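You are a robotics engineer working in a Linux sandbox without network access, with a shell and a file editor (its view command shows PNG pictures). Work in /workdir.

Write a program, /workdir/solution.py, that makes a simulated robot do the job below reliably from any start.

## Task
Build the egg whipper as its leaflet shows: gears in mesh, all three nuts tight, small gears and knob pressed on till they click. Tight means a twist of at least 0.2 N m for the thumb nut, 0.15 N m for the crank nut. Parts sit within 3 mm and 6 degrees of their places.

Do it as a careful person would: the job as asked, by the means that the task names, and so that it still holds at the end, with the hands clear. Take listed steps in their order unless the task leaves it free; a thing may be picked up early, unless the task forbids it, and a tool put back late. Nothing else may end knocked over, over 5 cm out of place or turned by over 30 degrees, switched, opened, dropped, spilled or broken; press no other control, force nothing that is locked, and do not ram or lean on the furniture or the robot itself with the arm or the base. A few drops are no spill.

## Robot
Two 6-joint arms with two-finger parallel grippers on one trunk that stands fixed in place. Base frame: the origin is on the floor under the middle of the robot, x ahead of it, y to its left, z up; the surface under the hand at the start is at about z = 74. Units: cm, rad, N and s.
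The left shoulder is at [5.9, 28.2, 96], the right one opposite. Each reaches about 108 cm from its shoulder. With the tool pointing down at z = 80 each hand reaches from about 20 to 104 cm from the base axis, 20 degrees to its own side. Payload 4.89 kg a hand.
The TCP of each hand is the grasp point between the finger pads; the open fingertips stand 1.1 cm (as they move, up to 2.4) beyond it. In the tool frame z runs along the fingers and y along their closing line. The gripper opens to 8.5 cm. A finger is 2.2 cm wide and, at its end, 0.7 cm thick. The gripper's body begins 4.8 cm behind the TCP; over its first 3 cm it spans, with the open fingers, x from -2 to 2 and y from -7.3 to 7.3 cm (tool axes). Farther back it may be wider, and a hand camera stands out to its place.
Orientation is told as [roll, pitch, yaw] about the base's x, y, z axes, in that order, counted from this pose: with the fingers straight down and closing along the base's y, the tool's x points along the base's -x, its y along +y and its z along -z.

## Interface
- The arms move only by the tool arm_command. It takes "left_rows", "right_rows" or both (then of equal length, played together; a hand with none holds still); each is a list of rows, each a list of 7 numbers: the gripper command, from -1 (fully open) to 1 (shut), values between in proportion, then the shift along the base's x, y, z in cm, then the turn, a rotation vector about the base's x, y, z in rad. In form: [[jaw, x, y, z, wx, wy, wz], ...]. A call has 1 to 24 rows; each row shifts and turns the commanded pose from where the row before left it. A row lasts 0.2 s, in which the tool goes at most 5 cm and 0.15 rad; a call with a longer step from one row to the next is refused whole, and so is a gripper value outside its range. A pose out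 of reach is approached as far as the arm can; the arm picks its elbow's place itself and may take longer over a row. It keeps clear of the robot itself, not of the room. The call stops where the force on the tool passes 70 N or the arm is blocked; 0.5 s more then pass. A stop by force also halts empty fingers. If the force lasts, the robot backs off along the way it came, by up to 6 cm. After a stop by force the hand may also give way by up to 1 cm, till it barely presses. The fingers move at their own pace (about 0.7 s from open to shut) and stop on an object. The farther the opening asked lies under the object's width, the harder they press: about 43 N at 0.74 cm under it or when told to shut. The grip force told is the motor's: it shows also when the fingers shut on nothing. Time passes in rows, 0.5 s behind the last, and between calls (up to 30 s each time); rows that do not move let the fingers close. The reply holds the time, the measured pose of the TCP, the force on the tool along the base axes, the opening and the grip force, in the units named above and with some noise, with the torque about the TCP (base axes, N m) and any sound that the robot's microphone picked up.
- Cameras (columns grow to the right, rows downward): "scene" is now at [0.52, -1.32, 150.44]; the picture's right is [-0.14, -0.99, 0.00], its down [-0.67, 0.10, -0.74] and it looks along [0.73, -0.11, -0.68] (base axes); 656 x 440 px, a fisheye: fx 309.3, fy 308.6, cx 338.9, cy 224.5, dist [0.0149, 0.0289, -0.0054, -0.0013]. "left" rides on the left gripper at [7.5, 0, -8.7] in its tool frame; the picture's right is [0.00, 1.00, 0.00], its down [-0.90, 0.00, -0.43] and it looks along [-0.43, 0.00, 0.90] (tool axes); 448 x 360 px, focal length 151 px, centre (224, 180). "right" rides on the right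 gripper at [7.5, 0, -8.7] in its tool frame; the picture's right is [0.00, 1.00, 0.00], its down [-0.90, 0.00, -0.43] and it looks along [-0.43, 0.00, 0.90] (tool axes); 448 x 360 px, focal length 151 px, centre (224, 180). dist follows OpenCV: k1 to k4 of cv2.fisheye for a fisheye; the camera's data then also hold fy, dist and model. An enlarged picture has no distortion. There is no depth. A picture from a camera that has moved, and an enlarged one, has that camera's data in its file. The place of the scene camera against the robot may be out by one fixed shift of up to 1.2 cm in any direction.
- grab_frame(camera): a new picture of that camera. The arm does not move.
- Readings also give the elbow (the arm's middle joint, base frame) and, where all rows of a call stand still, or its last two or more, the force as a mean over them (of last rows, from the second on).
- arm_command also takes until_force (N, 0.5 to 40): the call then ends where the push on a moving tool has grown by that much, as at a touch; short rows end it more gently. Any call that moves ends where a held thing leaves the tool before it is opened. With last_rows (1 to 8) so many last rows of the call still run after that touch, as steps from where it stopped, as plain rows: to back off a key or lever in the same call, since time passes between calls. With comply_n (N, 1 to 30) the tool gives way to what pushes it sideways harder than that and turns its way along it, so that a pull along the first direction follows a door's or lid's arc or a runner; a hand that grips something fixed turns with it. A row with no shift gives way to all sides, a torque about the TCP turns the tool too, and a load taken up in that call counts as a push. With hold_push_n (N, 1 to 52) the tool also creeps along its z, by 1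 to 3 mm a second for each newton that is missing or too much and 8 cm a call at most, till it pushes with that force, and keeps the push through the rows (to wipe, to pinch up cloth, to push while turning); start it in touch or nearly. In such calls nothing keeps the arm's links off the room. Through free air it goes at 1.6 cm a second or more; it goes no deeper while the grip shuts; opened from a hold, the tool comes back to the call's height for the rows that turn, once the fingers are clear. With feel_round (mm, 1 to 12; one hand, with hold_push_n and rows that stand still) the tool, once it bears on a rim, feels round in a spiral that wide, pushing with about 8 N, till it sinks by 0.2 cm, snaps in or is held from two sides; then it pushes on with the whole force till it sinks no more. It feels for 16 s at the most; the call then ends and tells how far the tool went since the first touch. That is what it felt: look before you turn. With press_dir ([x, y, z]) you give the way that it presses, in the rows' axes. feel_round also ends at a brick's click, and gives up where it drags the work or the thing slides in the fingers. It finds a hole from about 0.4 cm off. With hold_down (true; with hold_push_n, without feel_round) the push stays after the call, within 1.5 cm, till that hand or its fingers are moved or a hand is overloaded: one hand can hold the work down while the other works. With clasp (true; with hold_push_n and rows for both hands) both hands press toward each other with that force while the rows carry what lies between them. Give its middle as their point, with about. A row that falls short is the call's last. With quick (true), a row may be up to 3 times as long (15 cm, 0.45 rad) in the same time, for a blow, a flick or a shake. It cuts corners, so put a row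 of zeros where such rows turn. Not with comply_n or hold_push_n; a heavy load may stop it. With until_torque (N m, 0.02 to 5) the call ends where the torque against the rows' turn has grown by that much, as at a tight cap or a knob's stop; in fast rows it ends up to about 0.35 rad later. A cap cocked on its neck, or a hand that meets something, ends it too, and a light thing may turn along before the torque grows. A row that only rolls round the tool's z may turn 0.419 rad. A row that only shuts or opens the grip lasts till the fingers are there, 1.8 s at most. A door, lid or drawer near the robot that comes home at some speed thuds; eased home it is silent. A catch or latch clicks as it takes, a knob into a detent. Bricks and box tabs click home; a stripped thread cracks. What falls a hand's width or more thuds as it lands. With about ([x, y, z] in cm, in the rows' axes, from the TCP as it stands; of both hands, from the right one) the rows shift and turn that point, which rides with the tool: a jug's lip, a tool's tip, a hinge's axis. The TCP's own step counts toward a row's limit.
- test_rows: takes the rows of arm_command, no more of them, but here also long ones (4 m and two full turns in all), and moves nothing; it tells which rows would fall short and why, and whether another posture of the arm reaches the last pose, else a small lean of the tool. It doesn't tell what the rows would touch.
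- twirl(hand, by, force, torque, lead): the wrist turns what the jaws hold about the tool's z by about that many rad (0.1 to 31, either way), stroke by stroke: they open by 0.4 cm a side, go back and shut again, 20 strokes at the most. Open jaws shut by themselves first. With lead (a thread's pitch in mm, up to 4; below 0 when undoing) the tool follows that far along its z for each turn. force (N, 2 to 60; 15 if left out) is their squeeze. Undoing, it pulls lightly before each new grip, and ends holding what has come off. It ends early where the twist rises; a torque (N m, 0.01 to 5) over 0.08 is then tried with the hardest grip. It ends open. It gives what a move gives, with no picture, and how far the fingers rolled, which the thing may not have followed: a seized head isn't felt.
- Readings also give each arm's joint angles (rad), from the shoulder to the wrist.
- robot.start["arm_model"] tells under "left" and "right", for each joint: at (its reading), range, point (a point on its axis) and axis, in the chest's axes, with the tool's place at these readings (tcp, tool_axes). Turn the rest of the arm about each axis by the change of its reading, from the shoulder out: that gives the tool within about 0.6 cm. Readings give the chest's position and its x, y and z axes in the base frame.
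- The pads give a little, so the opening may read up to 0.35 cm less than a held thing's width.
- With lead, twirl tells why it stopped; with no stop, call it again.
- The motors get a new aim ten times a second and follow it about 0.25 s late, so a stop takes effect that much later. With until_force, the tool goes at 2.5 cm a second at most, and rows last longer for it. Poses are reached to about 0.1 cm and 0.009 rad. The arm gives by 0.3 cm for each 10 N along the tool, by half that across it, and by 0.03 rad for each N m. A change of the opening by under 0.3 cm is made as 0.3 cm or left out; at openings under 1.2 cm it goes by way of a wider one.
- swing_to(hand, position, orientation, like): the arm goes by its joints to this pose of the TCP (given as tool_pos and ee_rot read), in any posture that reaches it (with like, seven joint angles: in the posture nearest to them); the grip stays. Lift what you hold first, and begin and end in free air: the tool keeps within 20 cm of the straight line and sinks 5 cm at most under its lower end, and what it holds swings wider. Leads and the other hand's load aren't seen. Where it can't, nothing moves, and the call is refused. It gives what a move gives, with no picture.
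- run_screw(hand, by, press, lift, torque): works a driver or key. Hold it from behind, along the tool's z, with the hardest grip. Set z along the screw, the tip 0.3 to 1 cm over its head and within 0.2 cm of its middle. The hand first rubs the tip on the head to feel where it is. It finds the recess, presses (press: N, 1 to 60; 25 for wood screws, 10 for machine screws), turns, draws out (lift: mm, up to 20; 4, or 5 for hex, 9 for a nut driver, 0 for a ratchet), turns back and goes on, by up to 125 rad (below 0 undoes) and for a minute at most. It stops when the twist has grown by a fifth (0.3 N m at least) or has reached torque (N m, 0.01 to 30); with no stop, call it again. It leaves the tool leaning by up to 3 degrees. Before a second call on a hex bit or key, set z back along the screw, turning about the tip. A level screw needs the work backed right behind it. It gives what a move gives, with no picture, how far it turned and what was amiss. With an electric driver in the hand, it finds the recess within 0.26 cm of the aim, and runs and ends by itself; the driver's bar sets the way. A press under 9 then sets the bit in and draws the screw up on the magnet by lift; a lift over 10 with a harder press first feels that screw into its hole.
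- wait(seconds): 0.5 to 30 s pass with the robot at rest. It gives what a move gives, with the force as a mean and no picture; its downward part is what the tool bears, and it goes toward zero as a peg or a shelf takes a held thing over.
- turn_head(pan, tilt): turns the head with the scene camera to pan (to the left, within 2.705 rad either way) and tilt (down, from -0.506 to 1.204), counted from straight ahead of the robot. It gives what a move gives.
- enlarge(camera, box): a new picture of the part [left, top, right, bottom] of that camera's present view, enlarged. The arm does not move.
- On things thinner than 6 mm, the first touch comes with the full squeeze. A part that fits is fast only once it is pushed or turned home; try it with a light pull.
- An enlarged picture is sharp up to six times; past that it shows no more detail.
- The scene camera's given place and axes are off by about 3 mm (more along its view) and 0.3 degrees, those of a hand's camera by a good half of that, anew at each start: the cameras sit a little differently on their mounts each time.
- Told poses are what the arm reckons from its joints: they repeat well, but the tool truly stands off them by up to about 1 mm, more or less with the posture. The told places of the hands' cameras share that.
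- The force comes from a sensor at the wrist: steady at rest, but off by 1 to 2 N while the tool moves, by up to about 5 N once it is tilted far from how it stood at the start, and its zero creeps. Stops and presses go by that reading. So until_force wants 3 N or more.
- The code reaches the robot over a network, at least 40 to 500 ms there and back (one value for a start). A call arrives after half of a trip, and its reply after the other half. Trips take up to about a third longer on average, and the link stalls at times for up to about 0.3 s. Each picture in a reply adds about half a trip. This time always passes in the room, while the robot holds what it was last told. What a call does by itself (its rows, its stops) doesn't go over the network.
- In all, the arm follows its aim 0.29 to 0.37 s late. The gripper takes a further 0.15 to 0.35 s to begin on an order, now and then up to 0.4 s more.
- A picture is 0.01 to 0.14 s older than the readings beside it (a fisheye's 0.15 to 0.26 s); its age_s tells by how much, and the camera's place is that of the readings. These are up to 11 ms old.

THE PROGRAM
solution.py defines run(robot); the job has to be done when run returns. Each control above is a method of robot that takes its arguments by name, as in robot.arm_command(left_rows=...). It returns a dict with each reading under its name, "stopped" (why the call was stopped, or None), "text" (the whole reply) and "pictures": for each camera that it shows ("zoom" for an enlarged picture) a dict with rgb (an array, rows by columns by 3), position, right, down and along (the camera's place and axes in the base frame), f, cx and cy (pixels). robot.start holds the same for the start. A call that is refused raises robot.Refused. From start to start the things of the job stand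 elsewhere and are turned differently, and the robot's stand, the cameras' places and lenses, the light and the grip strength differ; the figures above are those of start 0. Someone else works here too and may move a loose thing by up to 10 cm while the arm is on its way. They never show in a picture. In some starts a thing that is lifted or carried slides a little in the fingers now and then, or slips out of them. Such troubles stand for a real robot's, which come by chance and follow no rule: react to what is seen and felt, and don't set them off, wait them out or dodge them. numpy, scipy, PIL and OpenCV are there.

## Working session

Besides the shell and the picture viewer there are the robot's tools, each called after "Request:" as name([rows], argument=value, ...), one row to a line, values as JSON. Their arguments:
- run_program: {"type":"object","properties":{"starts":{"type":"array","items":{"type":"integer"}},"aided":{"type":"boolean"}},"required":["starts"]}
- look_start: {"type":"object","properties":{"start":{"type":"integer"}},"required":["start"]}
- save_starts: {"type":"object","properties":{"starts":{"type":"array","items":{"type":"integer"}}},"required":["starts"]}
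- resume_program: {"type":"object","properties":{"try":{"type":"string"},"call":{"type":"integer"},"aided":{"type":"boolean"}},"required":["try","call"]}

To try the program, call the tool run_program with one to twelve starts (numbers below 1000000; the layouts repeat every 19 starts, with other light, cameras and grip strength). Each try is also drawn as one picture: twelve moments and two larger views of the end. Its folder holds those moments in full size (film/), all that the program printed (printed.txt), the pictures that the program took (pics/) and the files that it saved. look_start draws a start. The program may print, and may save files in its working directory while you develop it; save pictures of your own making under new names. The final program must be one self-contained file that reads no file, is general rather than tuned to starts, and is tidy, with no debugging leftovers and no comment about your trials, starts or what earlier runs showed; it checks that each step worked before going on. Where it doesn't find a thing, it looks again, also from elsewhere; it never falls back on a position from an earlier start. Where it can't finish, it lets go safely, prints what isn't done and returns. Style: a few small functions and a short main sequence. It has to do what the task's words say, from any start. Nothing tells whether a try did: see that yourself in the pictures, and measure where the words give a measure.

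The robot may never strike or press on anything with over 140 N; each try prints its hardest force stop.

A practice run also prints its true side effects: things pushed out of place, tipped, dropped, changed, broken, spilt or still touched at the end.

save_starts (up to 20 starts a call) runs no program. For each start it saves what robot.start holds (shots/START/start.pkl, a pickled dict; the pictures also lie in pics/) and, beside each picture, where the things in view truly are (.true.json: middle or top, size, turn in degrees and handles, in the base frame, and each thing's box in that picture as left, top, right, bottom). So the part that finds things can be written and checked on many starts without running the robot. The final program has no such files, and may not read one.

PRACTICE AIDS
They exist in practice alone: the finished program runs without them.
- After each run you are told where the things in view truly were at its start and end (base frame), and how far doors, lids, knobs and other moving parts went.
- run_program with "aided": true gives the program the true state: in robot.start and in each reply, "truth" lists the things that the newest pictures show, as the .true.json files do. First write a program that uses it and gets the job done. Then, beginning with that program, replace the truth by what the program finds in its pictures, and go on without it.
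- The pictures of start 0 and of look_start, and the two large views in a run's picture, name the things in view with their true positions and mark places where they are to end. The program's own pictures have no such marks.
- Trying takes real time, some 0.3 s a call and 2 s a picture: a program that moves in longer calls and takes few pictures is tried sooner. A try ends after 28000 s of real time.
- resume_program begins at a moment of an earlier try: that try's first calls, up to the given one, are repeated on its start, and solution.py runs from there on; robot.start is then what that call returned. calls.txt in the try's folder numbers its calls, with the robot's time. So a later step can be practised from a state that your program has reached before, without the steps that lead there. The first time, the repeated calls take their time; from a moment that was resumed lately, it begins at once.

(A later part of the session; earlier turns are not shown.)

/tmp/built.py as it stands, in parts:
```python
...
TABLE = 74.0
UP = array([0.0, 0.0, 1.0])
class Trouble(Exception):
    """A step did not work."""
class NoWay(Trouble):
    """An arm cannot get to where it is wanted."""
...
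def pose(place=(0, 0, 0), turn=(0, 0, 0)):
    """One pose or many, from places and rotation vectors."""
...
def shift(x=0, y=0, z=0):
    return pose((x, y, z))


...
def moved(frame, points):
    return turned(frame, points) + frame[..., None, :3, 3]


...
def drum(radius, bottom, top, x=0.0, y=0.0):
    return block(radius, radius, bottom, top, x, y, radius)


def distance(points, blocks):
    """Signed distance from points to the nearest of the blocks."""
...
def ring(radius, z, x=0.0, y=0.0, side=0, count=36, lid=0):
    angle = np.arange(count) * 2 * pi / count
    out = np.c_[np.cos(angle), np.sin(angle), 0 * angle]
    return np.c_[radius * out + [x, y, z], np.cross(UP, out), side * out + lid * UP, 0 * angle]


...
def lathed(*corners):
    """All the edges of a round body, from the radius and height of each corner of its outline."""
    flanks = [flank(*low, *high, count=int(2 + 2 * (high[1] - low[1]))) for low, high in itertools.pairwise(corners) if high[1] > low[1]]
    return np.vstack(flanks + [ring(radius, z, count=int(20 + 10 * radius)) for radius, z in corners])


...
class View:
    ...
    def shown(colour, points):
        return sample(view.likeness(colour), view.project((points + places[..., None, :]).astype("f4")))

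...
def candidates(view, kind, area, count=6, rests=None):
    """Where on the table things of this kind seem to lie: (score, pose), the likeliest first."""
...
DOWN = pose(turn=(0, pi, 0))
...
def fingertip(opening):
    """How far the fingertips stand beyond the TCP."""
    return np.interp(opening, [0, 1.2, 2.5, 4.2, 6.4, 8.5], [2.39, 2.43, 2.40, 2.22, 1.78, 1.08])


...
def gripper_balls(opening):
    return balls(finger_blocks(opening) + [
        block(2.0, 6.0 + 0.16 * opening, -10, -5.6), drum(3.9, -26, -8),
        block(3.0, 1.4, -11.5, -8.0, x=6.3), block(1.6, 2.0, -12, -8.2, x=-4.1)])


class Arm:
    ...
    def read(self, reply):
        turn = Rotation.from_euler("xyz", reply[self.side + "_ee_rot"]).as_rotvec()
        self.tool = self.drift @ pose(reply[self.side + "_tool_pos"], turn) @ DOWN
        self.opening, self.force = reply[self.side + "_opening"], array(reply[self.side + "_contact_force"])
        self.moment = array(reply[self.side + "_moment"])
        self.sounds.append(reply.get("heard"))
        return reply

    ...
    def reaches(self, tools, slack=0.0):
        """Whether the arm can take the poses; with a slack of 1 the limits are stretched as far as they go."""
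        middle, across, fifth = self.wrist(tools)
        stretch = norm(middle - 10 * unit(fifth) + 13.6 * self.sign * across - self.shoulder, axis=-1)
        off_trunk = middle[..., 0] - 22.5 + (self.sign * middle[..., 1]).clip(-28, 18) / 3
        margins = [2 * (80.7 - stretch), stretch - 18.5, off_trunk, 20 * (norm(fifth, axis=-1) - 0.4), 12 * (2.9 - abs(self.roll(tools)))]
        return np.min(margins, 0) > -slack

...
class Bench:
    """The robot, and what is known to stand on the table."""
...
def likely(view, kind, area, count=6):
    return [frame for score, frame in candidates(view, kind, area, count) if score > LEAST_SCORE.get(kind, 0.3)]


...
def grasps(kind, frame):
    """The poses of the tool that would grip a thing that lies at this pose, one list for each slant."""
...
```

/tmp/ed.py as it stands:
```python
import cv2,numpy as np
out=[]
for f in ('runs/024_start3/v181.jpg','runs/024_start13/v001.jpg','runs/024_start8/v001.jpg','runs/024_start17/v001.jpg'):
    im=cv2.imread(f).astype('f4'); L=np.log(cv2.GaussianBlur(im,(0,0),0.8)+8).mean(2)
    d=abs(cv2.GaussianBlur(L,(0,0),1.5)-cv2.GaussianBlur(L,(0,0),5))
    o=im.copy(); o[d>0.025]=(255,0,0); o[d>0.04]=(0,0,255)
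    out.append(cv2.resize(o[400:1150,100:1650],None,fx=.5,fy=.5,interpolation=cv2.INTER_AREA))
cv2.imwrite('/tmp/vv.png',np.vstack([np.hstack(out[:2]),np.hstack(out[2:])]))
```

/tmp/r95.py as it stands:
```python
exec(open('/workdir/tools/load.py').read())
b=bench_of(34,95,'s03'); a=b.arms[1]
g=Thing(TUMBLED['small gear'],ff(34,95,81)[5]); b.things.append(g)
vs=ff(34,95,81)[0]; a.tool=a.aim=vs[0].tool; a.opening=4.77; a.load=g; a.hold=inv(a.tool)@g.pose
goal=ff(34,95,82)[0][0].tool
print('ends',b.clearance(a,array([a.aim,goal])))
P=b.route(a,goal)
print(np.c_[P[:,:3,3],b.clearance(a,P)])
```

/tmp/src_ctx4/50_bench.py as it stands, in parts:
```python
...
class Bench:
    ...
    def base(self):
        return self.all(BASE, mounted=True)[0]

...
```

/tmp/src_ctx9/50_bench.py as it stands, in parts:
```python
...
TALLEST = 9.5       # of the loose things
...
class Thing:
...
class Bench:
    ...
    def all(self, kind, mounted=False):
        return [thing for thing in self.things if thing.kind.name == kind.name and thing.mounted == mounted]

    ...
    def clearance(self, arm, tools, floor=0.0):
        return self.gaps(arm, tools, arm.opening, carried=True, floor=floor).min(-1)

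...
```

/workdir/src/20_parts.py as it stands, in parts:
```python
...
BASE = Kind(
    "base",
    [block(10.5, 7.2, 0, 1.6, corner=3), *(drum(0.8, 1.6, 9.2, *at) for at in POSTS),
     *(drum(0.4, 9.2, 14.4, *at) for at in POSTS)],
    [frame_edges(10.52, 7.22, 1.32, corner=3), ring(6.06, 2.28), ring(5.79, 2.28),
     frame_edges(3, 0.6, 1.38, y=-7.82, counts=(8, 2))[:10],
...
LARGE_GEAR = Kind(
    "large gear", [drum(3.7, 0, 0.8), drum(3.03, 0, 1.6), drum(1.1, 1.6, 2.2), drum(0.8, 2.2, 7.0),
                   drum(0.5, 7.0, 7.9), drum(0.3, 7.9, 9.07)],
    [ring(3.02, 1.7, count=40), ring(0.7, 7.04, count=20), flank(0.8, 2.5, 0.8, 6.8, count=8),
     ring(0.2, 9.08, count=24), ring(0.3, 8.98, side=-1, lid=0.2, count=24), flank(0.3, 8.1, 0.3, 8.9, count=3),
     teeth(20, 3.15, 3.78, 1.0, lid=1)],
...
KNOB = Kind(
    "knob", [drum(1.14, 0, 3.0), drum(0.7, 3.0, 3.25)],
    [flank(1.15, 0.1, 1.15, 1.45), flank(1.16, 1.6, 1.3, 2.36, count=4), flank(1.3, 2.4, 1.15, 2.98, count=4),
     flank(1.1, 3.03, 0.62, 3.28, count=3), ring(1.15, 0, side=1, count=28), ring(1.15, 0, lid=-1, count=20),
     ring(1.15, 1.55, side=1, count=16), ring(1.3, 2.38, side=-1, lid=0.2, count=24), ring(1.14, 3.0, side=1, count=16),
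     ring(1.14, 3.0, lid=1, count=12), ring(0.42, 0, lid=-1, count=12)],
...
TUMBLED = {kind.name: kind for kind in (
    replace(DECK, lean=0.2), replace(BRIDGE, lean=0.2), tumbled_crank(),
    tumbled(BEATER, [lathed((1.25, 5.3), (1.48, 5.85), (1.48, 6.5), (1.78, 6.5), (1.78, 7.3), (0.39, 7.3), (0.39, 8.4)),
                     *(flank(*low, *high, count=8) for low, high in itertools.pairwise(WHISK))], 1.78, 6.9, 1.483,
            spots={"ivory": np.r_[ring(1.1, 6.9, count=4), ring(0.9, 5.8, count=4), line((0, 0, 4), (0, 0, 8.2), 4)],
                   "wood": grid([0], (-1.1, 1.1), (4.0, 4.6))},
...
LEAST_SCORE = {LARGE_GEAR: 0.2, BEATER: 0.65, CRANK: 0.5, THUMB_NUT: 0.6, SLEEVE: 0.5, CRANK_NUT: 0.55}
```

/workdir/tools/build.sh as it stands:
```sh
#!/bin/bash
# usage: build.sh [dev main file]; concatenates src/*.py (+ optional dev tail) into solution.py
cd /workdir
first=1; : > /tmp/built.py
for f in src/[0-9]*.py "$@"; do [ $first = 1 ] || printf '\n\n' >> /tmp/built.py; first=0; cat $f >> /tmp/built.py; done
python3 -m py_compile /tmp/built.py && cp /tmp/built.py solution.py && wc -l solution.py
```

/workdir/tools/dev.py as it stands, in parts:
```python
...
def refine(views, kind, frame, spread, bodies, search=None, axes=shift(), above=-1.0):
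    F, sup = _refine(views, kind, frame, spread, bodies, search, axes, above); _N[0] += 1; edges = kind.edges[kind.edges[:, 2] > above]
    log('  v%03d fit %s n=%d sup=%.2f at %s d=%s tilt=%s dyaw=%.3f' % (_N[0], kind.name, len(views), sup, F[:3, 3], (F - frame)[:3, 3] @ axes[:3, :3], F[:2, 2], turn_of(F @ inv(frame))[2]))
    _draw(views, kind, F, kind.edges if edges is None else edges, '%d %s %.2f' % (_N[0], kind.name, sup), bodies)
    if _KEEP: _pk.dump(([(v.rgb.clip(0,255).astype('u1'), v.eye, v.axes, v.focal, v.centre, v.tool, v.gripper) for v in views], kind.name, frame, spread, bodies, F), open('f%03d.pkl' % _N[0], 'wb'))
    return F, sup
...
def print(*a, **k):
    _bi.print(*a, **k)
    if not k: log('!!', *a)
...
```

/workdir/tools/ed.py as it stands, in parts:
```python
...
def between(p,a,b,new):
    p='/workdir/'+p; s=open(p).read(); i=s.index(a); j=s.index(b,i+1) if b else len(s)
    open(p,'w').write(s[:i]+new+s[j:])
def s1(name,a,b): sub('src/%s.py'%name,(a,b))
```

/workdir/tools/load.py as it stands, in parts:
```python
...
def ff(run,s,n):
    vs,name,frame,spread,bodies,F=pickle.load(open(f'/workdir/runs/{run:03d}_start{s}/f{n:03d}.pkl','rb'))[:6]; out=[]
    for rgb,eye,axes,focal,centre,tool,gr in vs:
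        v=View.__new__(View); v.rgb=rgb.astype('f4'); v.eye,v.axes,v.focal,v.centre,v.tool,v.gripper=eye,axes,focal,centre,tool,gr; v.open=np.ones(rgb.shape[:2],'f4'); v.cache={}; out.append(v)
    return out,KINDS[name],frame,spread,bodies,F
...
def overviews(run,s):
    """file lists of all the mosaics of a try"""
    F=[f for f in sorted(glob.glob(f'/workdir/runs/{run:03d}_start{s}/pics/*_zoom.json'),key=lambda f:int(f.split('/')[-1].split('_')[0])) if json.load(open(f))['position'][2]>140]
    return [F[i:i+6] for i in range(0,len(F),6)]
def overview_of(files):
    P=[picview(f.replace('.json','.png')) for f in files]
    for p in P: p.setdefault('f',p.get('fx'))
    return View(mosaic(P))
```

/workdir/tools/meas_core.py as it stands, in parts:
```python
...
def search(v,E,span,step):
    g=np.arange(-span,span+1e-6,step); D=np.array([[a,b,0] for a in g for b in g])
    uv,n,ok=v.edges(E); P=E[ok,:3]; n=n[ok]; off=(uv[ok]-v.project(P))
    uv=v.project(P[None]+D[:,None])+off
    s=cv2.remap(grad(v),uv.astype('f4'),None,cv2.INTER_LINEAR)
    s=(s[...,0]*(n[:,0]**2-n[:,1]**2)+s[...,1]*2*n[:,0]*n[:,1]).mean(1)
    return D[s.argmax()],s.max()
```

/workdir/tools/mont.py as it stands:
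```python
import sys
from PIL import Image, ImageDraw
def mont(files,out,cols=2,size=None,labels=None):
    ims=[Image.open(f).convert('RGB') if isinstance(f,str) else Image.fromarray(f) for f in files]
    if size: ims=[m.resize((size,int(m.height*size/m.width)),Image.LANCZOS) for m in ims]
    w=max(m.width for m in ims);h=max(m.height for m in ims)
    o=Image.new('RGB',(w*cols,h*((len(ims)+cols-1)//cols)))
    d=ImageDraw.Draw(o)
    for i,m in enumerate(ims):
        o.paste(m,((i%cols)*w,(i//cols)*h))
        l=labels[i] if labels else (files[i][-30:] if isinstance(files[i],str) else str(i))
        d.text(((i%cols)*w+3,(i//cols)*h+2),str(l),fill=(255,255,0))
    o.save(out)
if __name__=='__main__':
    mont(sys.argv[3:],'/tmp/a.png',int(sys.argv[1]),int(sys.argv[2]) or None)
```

View /tmp/vv.png

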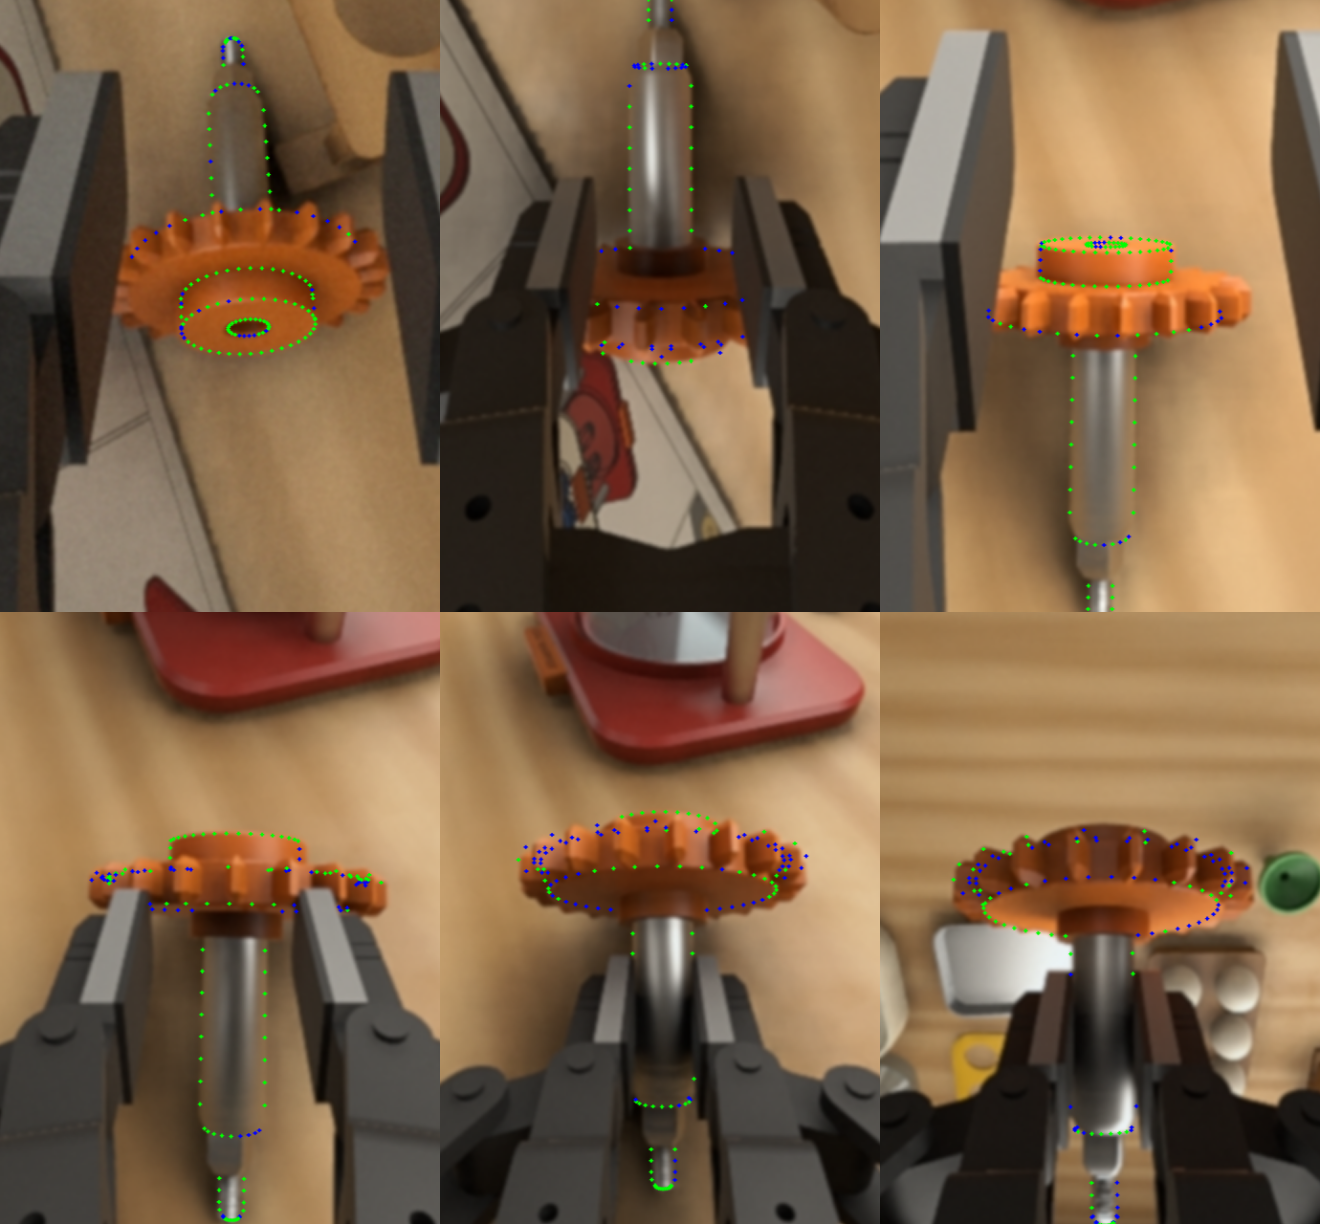

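```bash
cd /workdir && rm -rf /tmp/src_ctx11 && cp -r src /tmp/src_ctx11 && cat tools/ed.py && python3 - <<'E'
exec(open('tools/ed.py').read())
s1('50_bench','''        """The shortest of some plain routes that keeps clear of everything and passes over whatever may lie loose."""''',
'''        """The shortest of some plain routes that keeps clear of everything and passes over whatever may lie loose.

        Close by its ends it may be as tight as these are, or tighter if there is no other way.
        """''')
between('src/50_bench.py','        for needed, plan in itertools.product(np.minimum((2.0','        raise NoWay(f"the {arm.side} arm finds no clear way")',
'''        at_ends = self.clearance(arm, ends).min() - 0.15

        def clear(poses, tightest, margin):
            away = norm(poses[:, None, :2, 3] - ends[:, :2, 3], axis=2).min(1)
            needed = np.minimum(min(tightest, at_ends) + 0.5 * away, margin)
            return (self.clearance(arm, poses, ((TALLEST + 0.5 - needed) * (away > 3))[:, None]) > needed).all()

        for margins, plan in itertools.product(((2.0, 2.0), (0.6, 2.0), (0.0, 1.0), (-0.7, 0.6), (-3.0, 0.3)), plans):
            if arm.reaches(plan[1:-1], 1).all() and clear(plan, *margins):
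                legs = [leg for leg in zip(plan, plan[1:]) if norm(leg[1] - leg[0]) > 1e-6] or [ends]
                poses = np.concatenate([arm.between(*leg, step=1.5) for leg in legs])
                if arm.reaches(poses[:-1], 1).all() and clear(poses, *margins):
                    return np.concatenate([arm.between(*leg) for leg in legs])
''')
s1('30_vision','''    """The share of the edges that the picture shows where the pose puts them."""''',
'''    """The share of the edges that the picture shows where the pose puts them; they have to run in all directions."""''')
s1('30_vision','''    return ((abs(gap) < width) & (strength > 0) & runs_along).sum() / max(shown.sum(), 12)
''','''    found = (abs(gap) < width) & (strength > 0) & runs_along
    facing = (normal @ ring(1, 0, count=12)[:6, :2].T) ** 4
    return min(found.sum() / max(shown.sum(), 12), 0.25 + ((found @ facing + 0.5) / (facing.sum(0) + 0.5)).min())
''')
s1('55_finding','''def likely(view, kind, area, count=6):
    return [frame for score, frame in candidates(view, kind, area, count) if score > LEAST_SCORE.get(kind, 0.3)]
''','''def likely(view, kind, area, rests=None):
    return [(score, frame) for score, frame in candidates(view, kind, area, 6, rests) if score > LEAST_SCORE.get(kind, 0.3)]
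''')
s1('55_finding','for frame in likely(view, kind, area + margin)[:1]:','for _, frame in likely(view, kind, area + margin)[:1]:')
s1('55_finding','for view in views for frame in likely(view, BASE','for view in views for _, frame in likely(view, BASE')
s1('55_finding','''        for thing in [Thing(kind, frame) for frame in likely(view, kind, area)[:3]]:
''','''        rated = [(score - 0.2 * rank, Thing(kind, frame)) for rest in kind.rests
                 for rank, (score, frame) in enumerate(likely(view, kind, area, [rest])[:3])]
        for _, thing in sorted(rated, key=lambda one: -one[0])[:5]:
''')
s1('60_hands','''        if depth > 0:
            yield frames @ pose(turn=(0, pitch, 0)) @ DOWN @ shift(aside, 0, depth - fingertip(grip.width))
''','''        tools = frames @ pose(turn=(0, pitch, 0)) @ DOWN @ shift(aside, 0, depth - fingertip(grip.width))
        if depth > 0:
            yield tools if frame[2, 2] > 0.7 else tools[gets_past(kind, frame, tools)]


def gets_past(kind, frame, tools):
    """Whether the open gripper gets down to each of the poses without meeting the thing itself."""
    hand, ways = gripper_balls(kind.grip.width + 1.3), pose(np.outer((0, 1.5, 3), UP))[:, None] @ tools
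    return (distance(moved(inv(frame) @ ways, hand[:, :3]), kind.blocks) - hand[:, 3]).min((0, 2)) > 0
''')
s1('60_hands','''    if support < 0.45:
        raise Trouble(f"the {kind.name} has shifted in the fingers")
    thing.pose, arm.hold = frame, inv(arm.tool) @ frame
''','''    if support > 0.45:
        thing.pose, arm.hold = frame, inv(arm.tool) @ frame
    elif kind not in TUMBLED.values():
        raise Trouble(f"the {kind.name} has shifted in the fingers")
''')
s1('20_parts','''[LARGE_GEAR.edges, lathed((0.52, 0), (1.7, 0), (1.7, 0.8))], 0.8, 4.8, 2.0,
            spots={"rust": ring(2.2, 1.2, count=10)}, blocks=[drum(1.7, 0, 0.8), drum(3.6, 0.8, 1.0), drum(3.03, 0.8, 1.6), *LARGE_GEAR.blocks[2:]]),''',
'''[LARGE_GEAR.edges, lathed((0.52, 0), (1.7, 0), (1.7, 0.8)), lathed((1.1, 1.7), (1.1, 2.3))],
            0.8, 4.8, 2.0, spots={"rust": ring(2.2, 1.2, count=10)},
            blocks=[drum(1.7, 0, 0.8), drum(3.6, 0.8, 1.0), drum(3.03, 0.8, 1.6), *LARGE_GEAR.blocks[2:]]),''')
E
cat > /tmp/lg2.py <<'E'
exec(open('/workdir/tools/load.py').read())
k=TUMBLED['large gear']
for n in (115,119,136,150,173,174,212,215,216,217,269,283):
    vs,_,fr,sp,b,F=ff(34,98,n); v=vs[-1]; G,s=refine(vs,k,F,(.1,.1,.1,.02,.02,.02),b); print(n,'%.2f'%s,(G-F)[:3,3],G[:3,2])
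for n in (119,136,150,215):
    vs,_,fr,sp,b,F=ff(34,98,n); print(n,[(round(np.degrees(np.arccos(-t[2,2]))*np.sign(t[:3,2]@(F[:3,2]*[1,1,0])))) for T in grasps(k,F) for t in T[:1]])
for name,k in list(TUMBLED.items())+[('knob',KNOB)]:
    for r in k.rests:
        if r[2,2]<0.7: print(name,'%.1f'%r[2,2],[len(T) for T in grasps(k,shift(50,0,TABLE)@r)])
E
OMP_NUM_THREADS=1 python3 /tmp/lg2.py; OMP_NUM_THREADS=1 python3 /tmp/r95.py
```

```text
def sub(p,*pairs):
    p='/workdir/'+p; s=open(p).read()
    for a,b in pairs:
        assert s.count(a)==1,(p,a,s.count(a)); s=s.replace(a,b)
    open(p,'w').write(s)
def between(p,a,b,new):
    p='/workdir/'+p; s=open(p).read(); i=s.index(a); j=s.index(b,i+1) if b else len(s)
    open(p,'w').write(s[:i]+new+s[j:])
def s1(name,a,b): sub('src/%s.py'%name,(a,b))
115 0.74 [ 0.003 -0.009  0.019] [-0.267 -0.85  -0.455]
119 0.41 [ 0.003 -0.003 -0.001] [-0.241 -0.86  -0.45 ]
136 0.67 [-0.037  0.114  0.034] [-0.303 -0.844 -0.443]
150 0.50 [-0.035 -0.082 -0.024] [-0.291 -0.861 -0.418]
173 0.50 [-0.004 -0.004 -0.014] [-0.331 -0.843 -0.425]
174 0.66 [ 0.059 -0.055  0.   ] [-0.332 -0.845 -0.42 ]
212 0.65 [-0.001 -0.006  0.011] [-0.337 -0.829 -0.447]
215 0.61 [0.036 0.004 0.004] [-0.357 -0.815 -0.456]
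216 0.27 [0.072 0.048 0.063] [-0.366 -0.811 -0.457]
217 0.47 [ 0.015 -0.007  0.002] [-0.353 -0.812 -0.466]
269 0.53 [-0.038 -0.009 -0.002] [-0.258 -0.882 -0.394]
283 0.52 [ 0.044  0.016 -0.006] [0.791 0.008 0.611]
119 [0, 0, -17, -17, -17, -17, -32, -32, -32, -32, -39, -39, -39, -39, -49, -49, -49, -49]
136 [0, 0, -17, -17, -17, -17, -32, -32, -32, -32, -39, -39, -39, -39, -49, -49, -49, -49]
150 [0, 0, 17, -17, -17, -17, -32, -32, -32, -32, -39, -39, -39, -39, -49, -49, -49, -49, -61, -61]
215 [0, 0, -17, -17, -17, -17, -32, -32, -32, -32, -39, -39, -39, -39, -49, -49, -49, -49]
crank 0.0 [2, 2, 2, 2, 2, 2, 2, 2, 2, 2, 2, 2, 2, 2, 2, 2]
crank 0.0 [2, 2, 2, 2, 2, 2, 2, 2, 2, 2, 2, 2, 2, 2, 2, 2]
crank -1.0 [2, 2, 2, 2, 2, 2, 2, 2, 2, 2, 2, 2, 2, 2, 2, 2, 2, 2, 2, 2]
beater 0.1 [2, 2, 2, 2, 2, 2, 2, 2, 2, 2, 2, 2, 2, 2, 2, 2, 2, 2, 2, 2]
small gear 0.3 [2, 2, 2, 2, 2, 2, 2, 2, 2, 2, 2, 2, 2, 2, 2, 2, 2, 2, 2, 2]
small gear -1.0 [12, 12, 12, 12, 12, 12, 12, 12, 12, 12, 12, 12, 12, 12, 12, 12, 12, 12, 12, 12]
large gear -0.4 [2, 2, 2, 1, 2, 1, 1, 1, 1, 1, 1, 1, 1, 1, 1, 1, 1, 1, 1, 1]
sleeve 0.0 [2, 2, 2, 2, 2, 2, 2, 2, 2, 2, 2, 2, 2, 2]
thumb nut 0.0 [2, 2, 2, 2, 2, 2, 2, 2, 2, 2, 2, 2, 2, 2, 2, 2, 2, 2, 2, 2]
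thumb nut -1.0 [12, 12, 12, 12, 12, 12, 12, 12, 12, 12]
crank nut 0.0 [2, 2, 2, 2, 2, 2, 2, 2, 2, 2, 2, 2, 2, 2, 2, 2, 2, 2]
crank nut -1.0 [12, 12, 12, 12, 12, 12, 12, 12, 12, 12, 12, 12, 12, 12]
funnel 0.0 [2, 2, 2, 2, 2, 2, 2, 2, 2, 2, 2, 2, 2, 2, 2, 2, 2, 2, 2, 2]
funnel 0.4 [2, 2, 2, 2, 2, 2, 2, 2, 2, 2, 2, 2, 2, 2, 2, 2, 2, 2, 2, 2]
funnel -1.0 [12, 12, 12, 12, 12, 12]
strainer 0.0 [2, 2, 2, 2, 2, 2, 2, 2, 2, 2, 2, 2, 2, 2, 2, 2, 2, 2, 2, 2]
strainer -1.0 [12, 12, 12, 12, 12, 12]
knob 0.1 [2, 2, 2, 2, 2, 2, 2, 2, 2, 2, 2]
ends [0.701 2.006]
[[ 60.193  -9.559  82.787   0.177]
 [ 60.193  -9.559  86.191   1.258]
 [ 60.193  -9.559  89.596   3.152]
 [ 60.193  -9.559  93.      5.854]
 [ 56.87  -10.629  93.      4.303]
 [ 53.546 -11.698  93.      2.682]
 [ 50.222 -12.768  93.      2.423]
 [ 46.899 -13.838  93.      3.641]
 [ 43.575 -14.908  93.      6.399]
 [ 40.252 -15.977  93.      7.864]
 [ 36.928 -17.047  93.      9.845]
 [ 36.928 -17.047  89.342   7.54 ]
 [ 36.928 -17.047  85.683   6.456]
 [ 36.928 -17.047  82.025   5.664]
 [ 36.928 -17.047  78.367   2.006]]
```

```bash
cd /workdir && python3 - <<'E'
exec(open('tools/ed.py').read())
between('src/50_bench.py','        at_ends = self.clearance(arm, ends).min() - 0.15','            if arm.reaches(plan[1:-1], 1)',
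'''        at_ends = self.clearance(arm, ends) - 0.15

        def clear(poses, margins):
            away = norm(poses[:, None, :2, 3] - ends[:, :2, 3], axis=2)
            needed = (np.minimum(margins[::2], at_ends) + 0.5 * away).min(1).clip(max=margins[1])
            return (self.clearance(arm, poses, ((TALLEST + 0.5 - needed) * (away.min(1) > 3))[:, None]) > needed).all()

        for margins, plan in itertools.product(MARGINS, plans):
''')
s1('50_bench','clear(plan, *margins)','clear(plan, margins)')
s1('50_bench','clear(poses, *margins)','clear(poses, margins)')
s1('50_bench','''TURNING_HAND =''','''# How far a route keeps from things at its start, on the way and at its goal: the first of these that can be had.
MARGINS = [(2.0, 2.0, 2.0), (0.6, 2.0, 0.6), (0.0, 1.0, 0.0), (-0.7, 0.6, -0.7), (-3.0, 0.3, -0.7)]
TURNING_HAND =''')
s1('50_bench','''whatever may lie loose.

        Close by its ends it may be as tight as these are, or tighter if there is no other way.
        """''','''whatever may lie loose."""''')
s1('60_hands','.min((0, 2)) > 0\n','.min((0, 2)) > 0.3\n')
s1('70_steps','for attempt in range(6):\n        try','for attempt in range(10):\n        try')
E
OMP_NUM_THREADS=1 python3 /tmp/lg2.py | tail -22 | cut -c1-110 | sed 's/, /,/g' | head -24;  OMP_NUM_THREADS=1 python3 /tmp/r95.py | sed -n 1,9p; cat tools/dry.py | head -70
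```

```text
119 [0,0,-17,-17,-17,-17,-32,-32,-39,-39,-49,-49]
136 [0,0,-17,-17,-17,-17,-32,-32,-39,-39,-49,-49]
150 [0,0,-17,-17,-17,-17,-32,-32,-32,-32,-39,-39,-49,-49]
215 [0,0,-17,-17,-17,-17,-32,-32,-39,-39,-49,-49]
crank 0.0 [2,2,2,2,2,2,2,2,2,2,2,2,2,2,2,2]
crank 0.0 [2,2,2,2,2,2,2,2,2,2,2,2,2,2,2,2]
crank -1.0 [2,2,2,2,2,2,2,2,2,2,2,2,2,2,2,2,2,2,2,2]
beater 0.1 [2,2,2,2,2,2,2,2,2,2,2,2,2,2,2,2,2,2,2,2]
small gear 0.3 [2,2,2,2,2,2,2,2,2,2,2,2,2,2,2,2,2,2,2,2]
small gear -1.0 [12,12,12,12,12,12,12,12,12,12,12,12,12,12,12,12,12,12,12,12]
large gear -0.4 [2,2,1,1,1,1,1,1,1,1,0,1,0,1,0,1,0,1,0,0]
sleeve 0.0 [2,2,2,2,2,2,2,2,2,2,2,2,2,2]
thumb nut 0.0 [2,2,2,2,2,2,2,2,2,2,2,2,2,2,2,2,2,2,2,2]
thumb nut -1.0 [12,12,12,12,12,12,12,12,12,12]
crank nut 0.0 [2,2,2,2,2,2,2,2,2,2,2,2,2,2,2,2,2,2]
crank nut -1.0 [12,12,12,12,12,12,12,12,12,12,12,12,12,12]
funnel 0.0 [2,2,2,2,2,2,2,2,2,2,2,2,2,2,2,2,2,2,2,2]
funnel 0.4 [2,2,2,2,2,2,2,2,2,2,2,2,2,2,2,2,2,2,2,2]
funnel -1.0 [12,12,12,12,12,12]
strainer 0.0 [2,2,2,2,2,2,2,2,2,2,2,2,2,2,2,2,2,2,2,2]
strainer -1.0 [12,12,12,12,12,12]
knob 0.1 [2,2,2,2,2,2,2,2,2,2,2]
ends [0.701 2.006]
[[ 60.193  -9.559  82.787   0.177]
 [ 60.193  -9.559  86.191   1.258]
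 [ 60.193  -9.559  89.596   3.152]
 [ 60.193  -9.559  93.      5.854]
 [ 56.87  -10.629  93.      4.303]
 [ 53.546 -11.698  93.      2.682]
 [ 50.222 -12.768  93.      2.423]
 [ 46.899 -13.838  93.      3.641]
"""kinematic dry run of the whole program on the surveyed layouts (no vision, no physics)"""
exec(open('/workdir/tools/load.py').read())
import os,traceback
from multiprocessing import Pool
def things_of(s):
    f=f'/workdir/cache/things{s}.pkl'
    if not os.path.exists(f):
        d=saved(s); v=View(mosaic([d['scene',i] for i in (4,1,0,2,3,5)])); A=table_extent(v); out=[(t.kind.name,t.pose) for t in survey(v,A)]
        pickle.dump((out,A),open(f,'wb'))
    return pickle.load(open(f,'rb'))
class R:
    class Refused(Exception): pass
    start={s+k:v for s,p in(('left',[69,28,104]),('right',[54,-27,108])) for k,v in (('_tool_pos',p),('_ee_rot',[0,0,0]),('_opening',8.5),('_contact_force',[0,0,0]),('_moment',[0,0,0]))}
ROWS=[0]
def follow(s,poses,**o):
    path=np.r_[[s.aim],poses]; assert norm(np.diff(path[:,:3,3],axis=0),axis=1).max()<5.01 and norm(turn_of(path[1:]@inv(path[:-1])),axis=1).max()<.151
    if not s.reaches(path[-1],1): print('  unreachable',s.side,path[-1,:3,3])
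    ROWS[0]+=len(poses); s.aim=s.tool=path[-1]; s.opening=(1-s.jaw)*4.25 if not s.load else s.load.kind.grip.width; return {'stopped':None}
Arm.follow=follow; Arm.look=lambda *a:'view'; Arm.twirl=lambda s,*a,**k:{'stopped':'rose to the torque'}
def check_hold(arm,*a): arm.load.pose=arm.tool@arm.hold; arm.opening=arm.load.kind.grip.width
def refine(v,k,F,*a,**o): return F,1
def inspect(bench,arm,thing,tool):
    bench.go_over(arm, tool, thing.outline, thing); return 'view'
def turn_to_fit(*a): pass
def press(b,a,s): pass
STEPS=[Step(s.kind,s.host,s.place,s.entry,s.marks,s.proud,press if s.finish and s.finish.__name__=='press' else s.finish,s.which,s.droop) for s in STEPS]
def lower_into(arm,seat,step): arm.move(shift(z=max(step.proud,arm.short()))@seat@inv(arm.hold)); return True
def set_down(bench,arm,places):
    place=best_seat(bench,arm,places); bench.travel(arm,shift(z=2.0)@place@inv(arm.hold)); arm.move(place@inv(arm.hold)); NOTE.append('relay(%s %d,%d->%d,%d %s)'%(arm.load.kind.name,*P0[0],*place[:2,3],'up' if place[2,2]>.7 else 'lying')); let_go(arm)
_pick=pick; P0=[0]; NOTE=[]
def pick(bench,arm,thing,tool,v):
    P0[0]=thing.pose[:2,3]; NOTE.append('%s%s'%(arm.side[0],'' if tool[2,2]<-.98 else '%.0f'%np.degrees(np.arccos(-tool[2,2])))); _pick(bench,arm,thing,tool,v)
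def one(s):
    global overview
    cv2.setNumThreads(1); del NOTE[:]; t0=time.process_time(); ROWS[0]=0
    T,A=things_of(s); TS=pickle.load(open('/workdir/cache/truth_scene.pkl','rb'))[s]; b=Bench(R); b.area=A; b.first_view=None; t0=time.process_time()
    d=saved(s); V=View(mosaic([d['scene',i] for i in (4,1,0,2,3,5)]))
    def overview(b):
        for a in b.arms: b.park(a)
        return V
    for k in dict.fromkeys(SEARCH_ORDER):
        tr=[F for n,F,_ in TS if n==k.name]; de=[F for n,F in T if n==k.name]
        use=tr+[F for F in de if not any(norm((F-G)[:2,3])<4 for G in tr)]
        b.things+=[Thing(k,F,k is BASE) for F in use[:SEARCH_ORDER.count(k)]]
    for st in STEPS:
        if not b.all(st.kind): NOTE.append('NO '+st.kind.name); b.things.append(Thing(st.kind,shift(40,30,74)@st.kind.rests[0]))
        try: mount(b,st)
        except Trouble as e: NOTE.append('\n  TROUBLE %s at %s: %s'%(st.kind.name,b.all(st.kind)[0].pose[:3,3],e)); break
        except Exception: NOTE.append(traceback.format_exc()); break
    return '%d cpu%.0f rows%d '%(s,time.process_time()-t0,ROWS[0])+' '.join(NOTE)
if __name__=='__main__':
    for r in Pool(2).imap(one,[int(a) for a in sys.argv[1:]] or range(19)): print(r,flush=True)
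```

```bash
cd /workdir && python3 - <<'E'
s=open('tools/dry.py').read()
s=s.replace("def one(s):","""_route=Bench.route; _M=list(MARGINS)
def route(b,arm,goal):
    for i,m in enumerate(_M):
        MARGINS[:]=[m]
        try: r=_route(b,arm,goal)
        except NoWay: continue
        if i>1: NOTE.append('<T%d>'%i)
        return r
    raise NoWay('no way')
Bench.route=route
def one(s):""")
open('tools/dry.py','w').write(s)
E
time OMP_NUM_THREADS=1 python3 tools/dry.py | sed -E 's/ [lr]( [lr])+( |$)/ . /g' | cut -c1-230
```

```text
0 cpu20 rows1116 . l39 relay(knob 56,34->37,33 up) . 
1 cpu21 rows1092 . l39 relay(knob 60,39->48,17 up) . 
2 cpu19 rows1230 . NO thumb nut . l32 relay(knob 86,2->74,34 up) . r20
3 cpu23 rows1132 . NO thumb nut . l39 relay(knob 85,41->75,43 up) . 
4 cpu21 rows1145 . l39 relay(knob 70,43->53,42 up) . 
5 cpu23 rows1248 . relay(thumb nut 95,14->40,9 up) . l39 relay(knob 63,30->47,22 up) . 
6 cpu19 rows1189 . relay(small gear 97,-36->51,-18 up) . l39 relay(knob 96,27->46,0 up) . r29
7 cpu21 rows1122 . l32 relay(knob 80,22->55,35 up) . 
8 cpu21 rows1116 . l39 relay(knob 72,48->50,27 up) . 
9 cpu23 rows1100 . l49 relay(knob 89,18->58,33 up) . 
10 cpu20 rows1066 . l49 relay(knob 65,37->47,7 up) . 
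11 cpu19 rows1134 . NO crank nut l l39 relay(knob 83,26->49,34 up) . 
12 cpu19 rows1197 . l39 relay(knob 82,27->36,22 up) . 
13 cpu21 rows1063 . 
14 cpu21 rows1161 . r20 . relay(crank nut 95,24->47,27 up) l l39 relay(knob 86,22->47,27 up) . 
15 cpu29 rows1279 . relay(small gear 100,-42->54,-38 up) . relay(knob 84,-2->46,-15 lying) r39 relay(knob 46,-15->37,5 up) . 
16 cpu20 rows1142 . l39 relay(knob 91,21->48,30 up) . 
17 cpu21 rows1310 . relay(small gear 96,-31->39,-22 up) . l49 relay(knob 57,44->48,26 up) . 
18 cpu20 rows1135 . l49 relay(knob 64,29->81,20 up) . 
real	3m28.687s
user	6m39.412s
sys	0m1.458s
```

```bash
cd /workdir
tools/build.sh tools/dev.py && python3 -m pyflakes solution.py 2>/dev/null | head
```

```text
1852 solution.py
```

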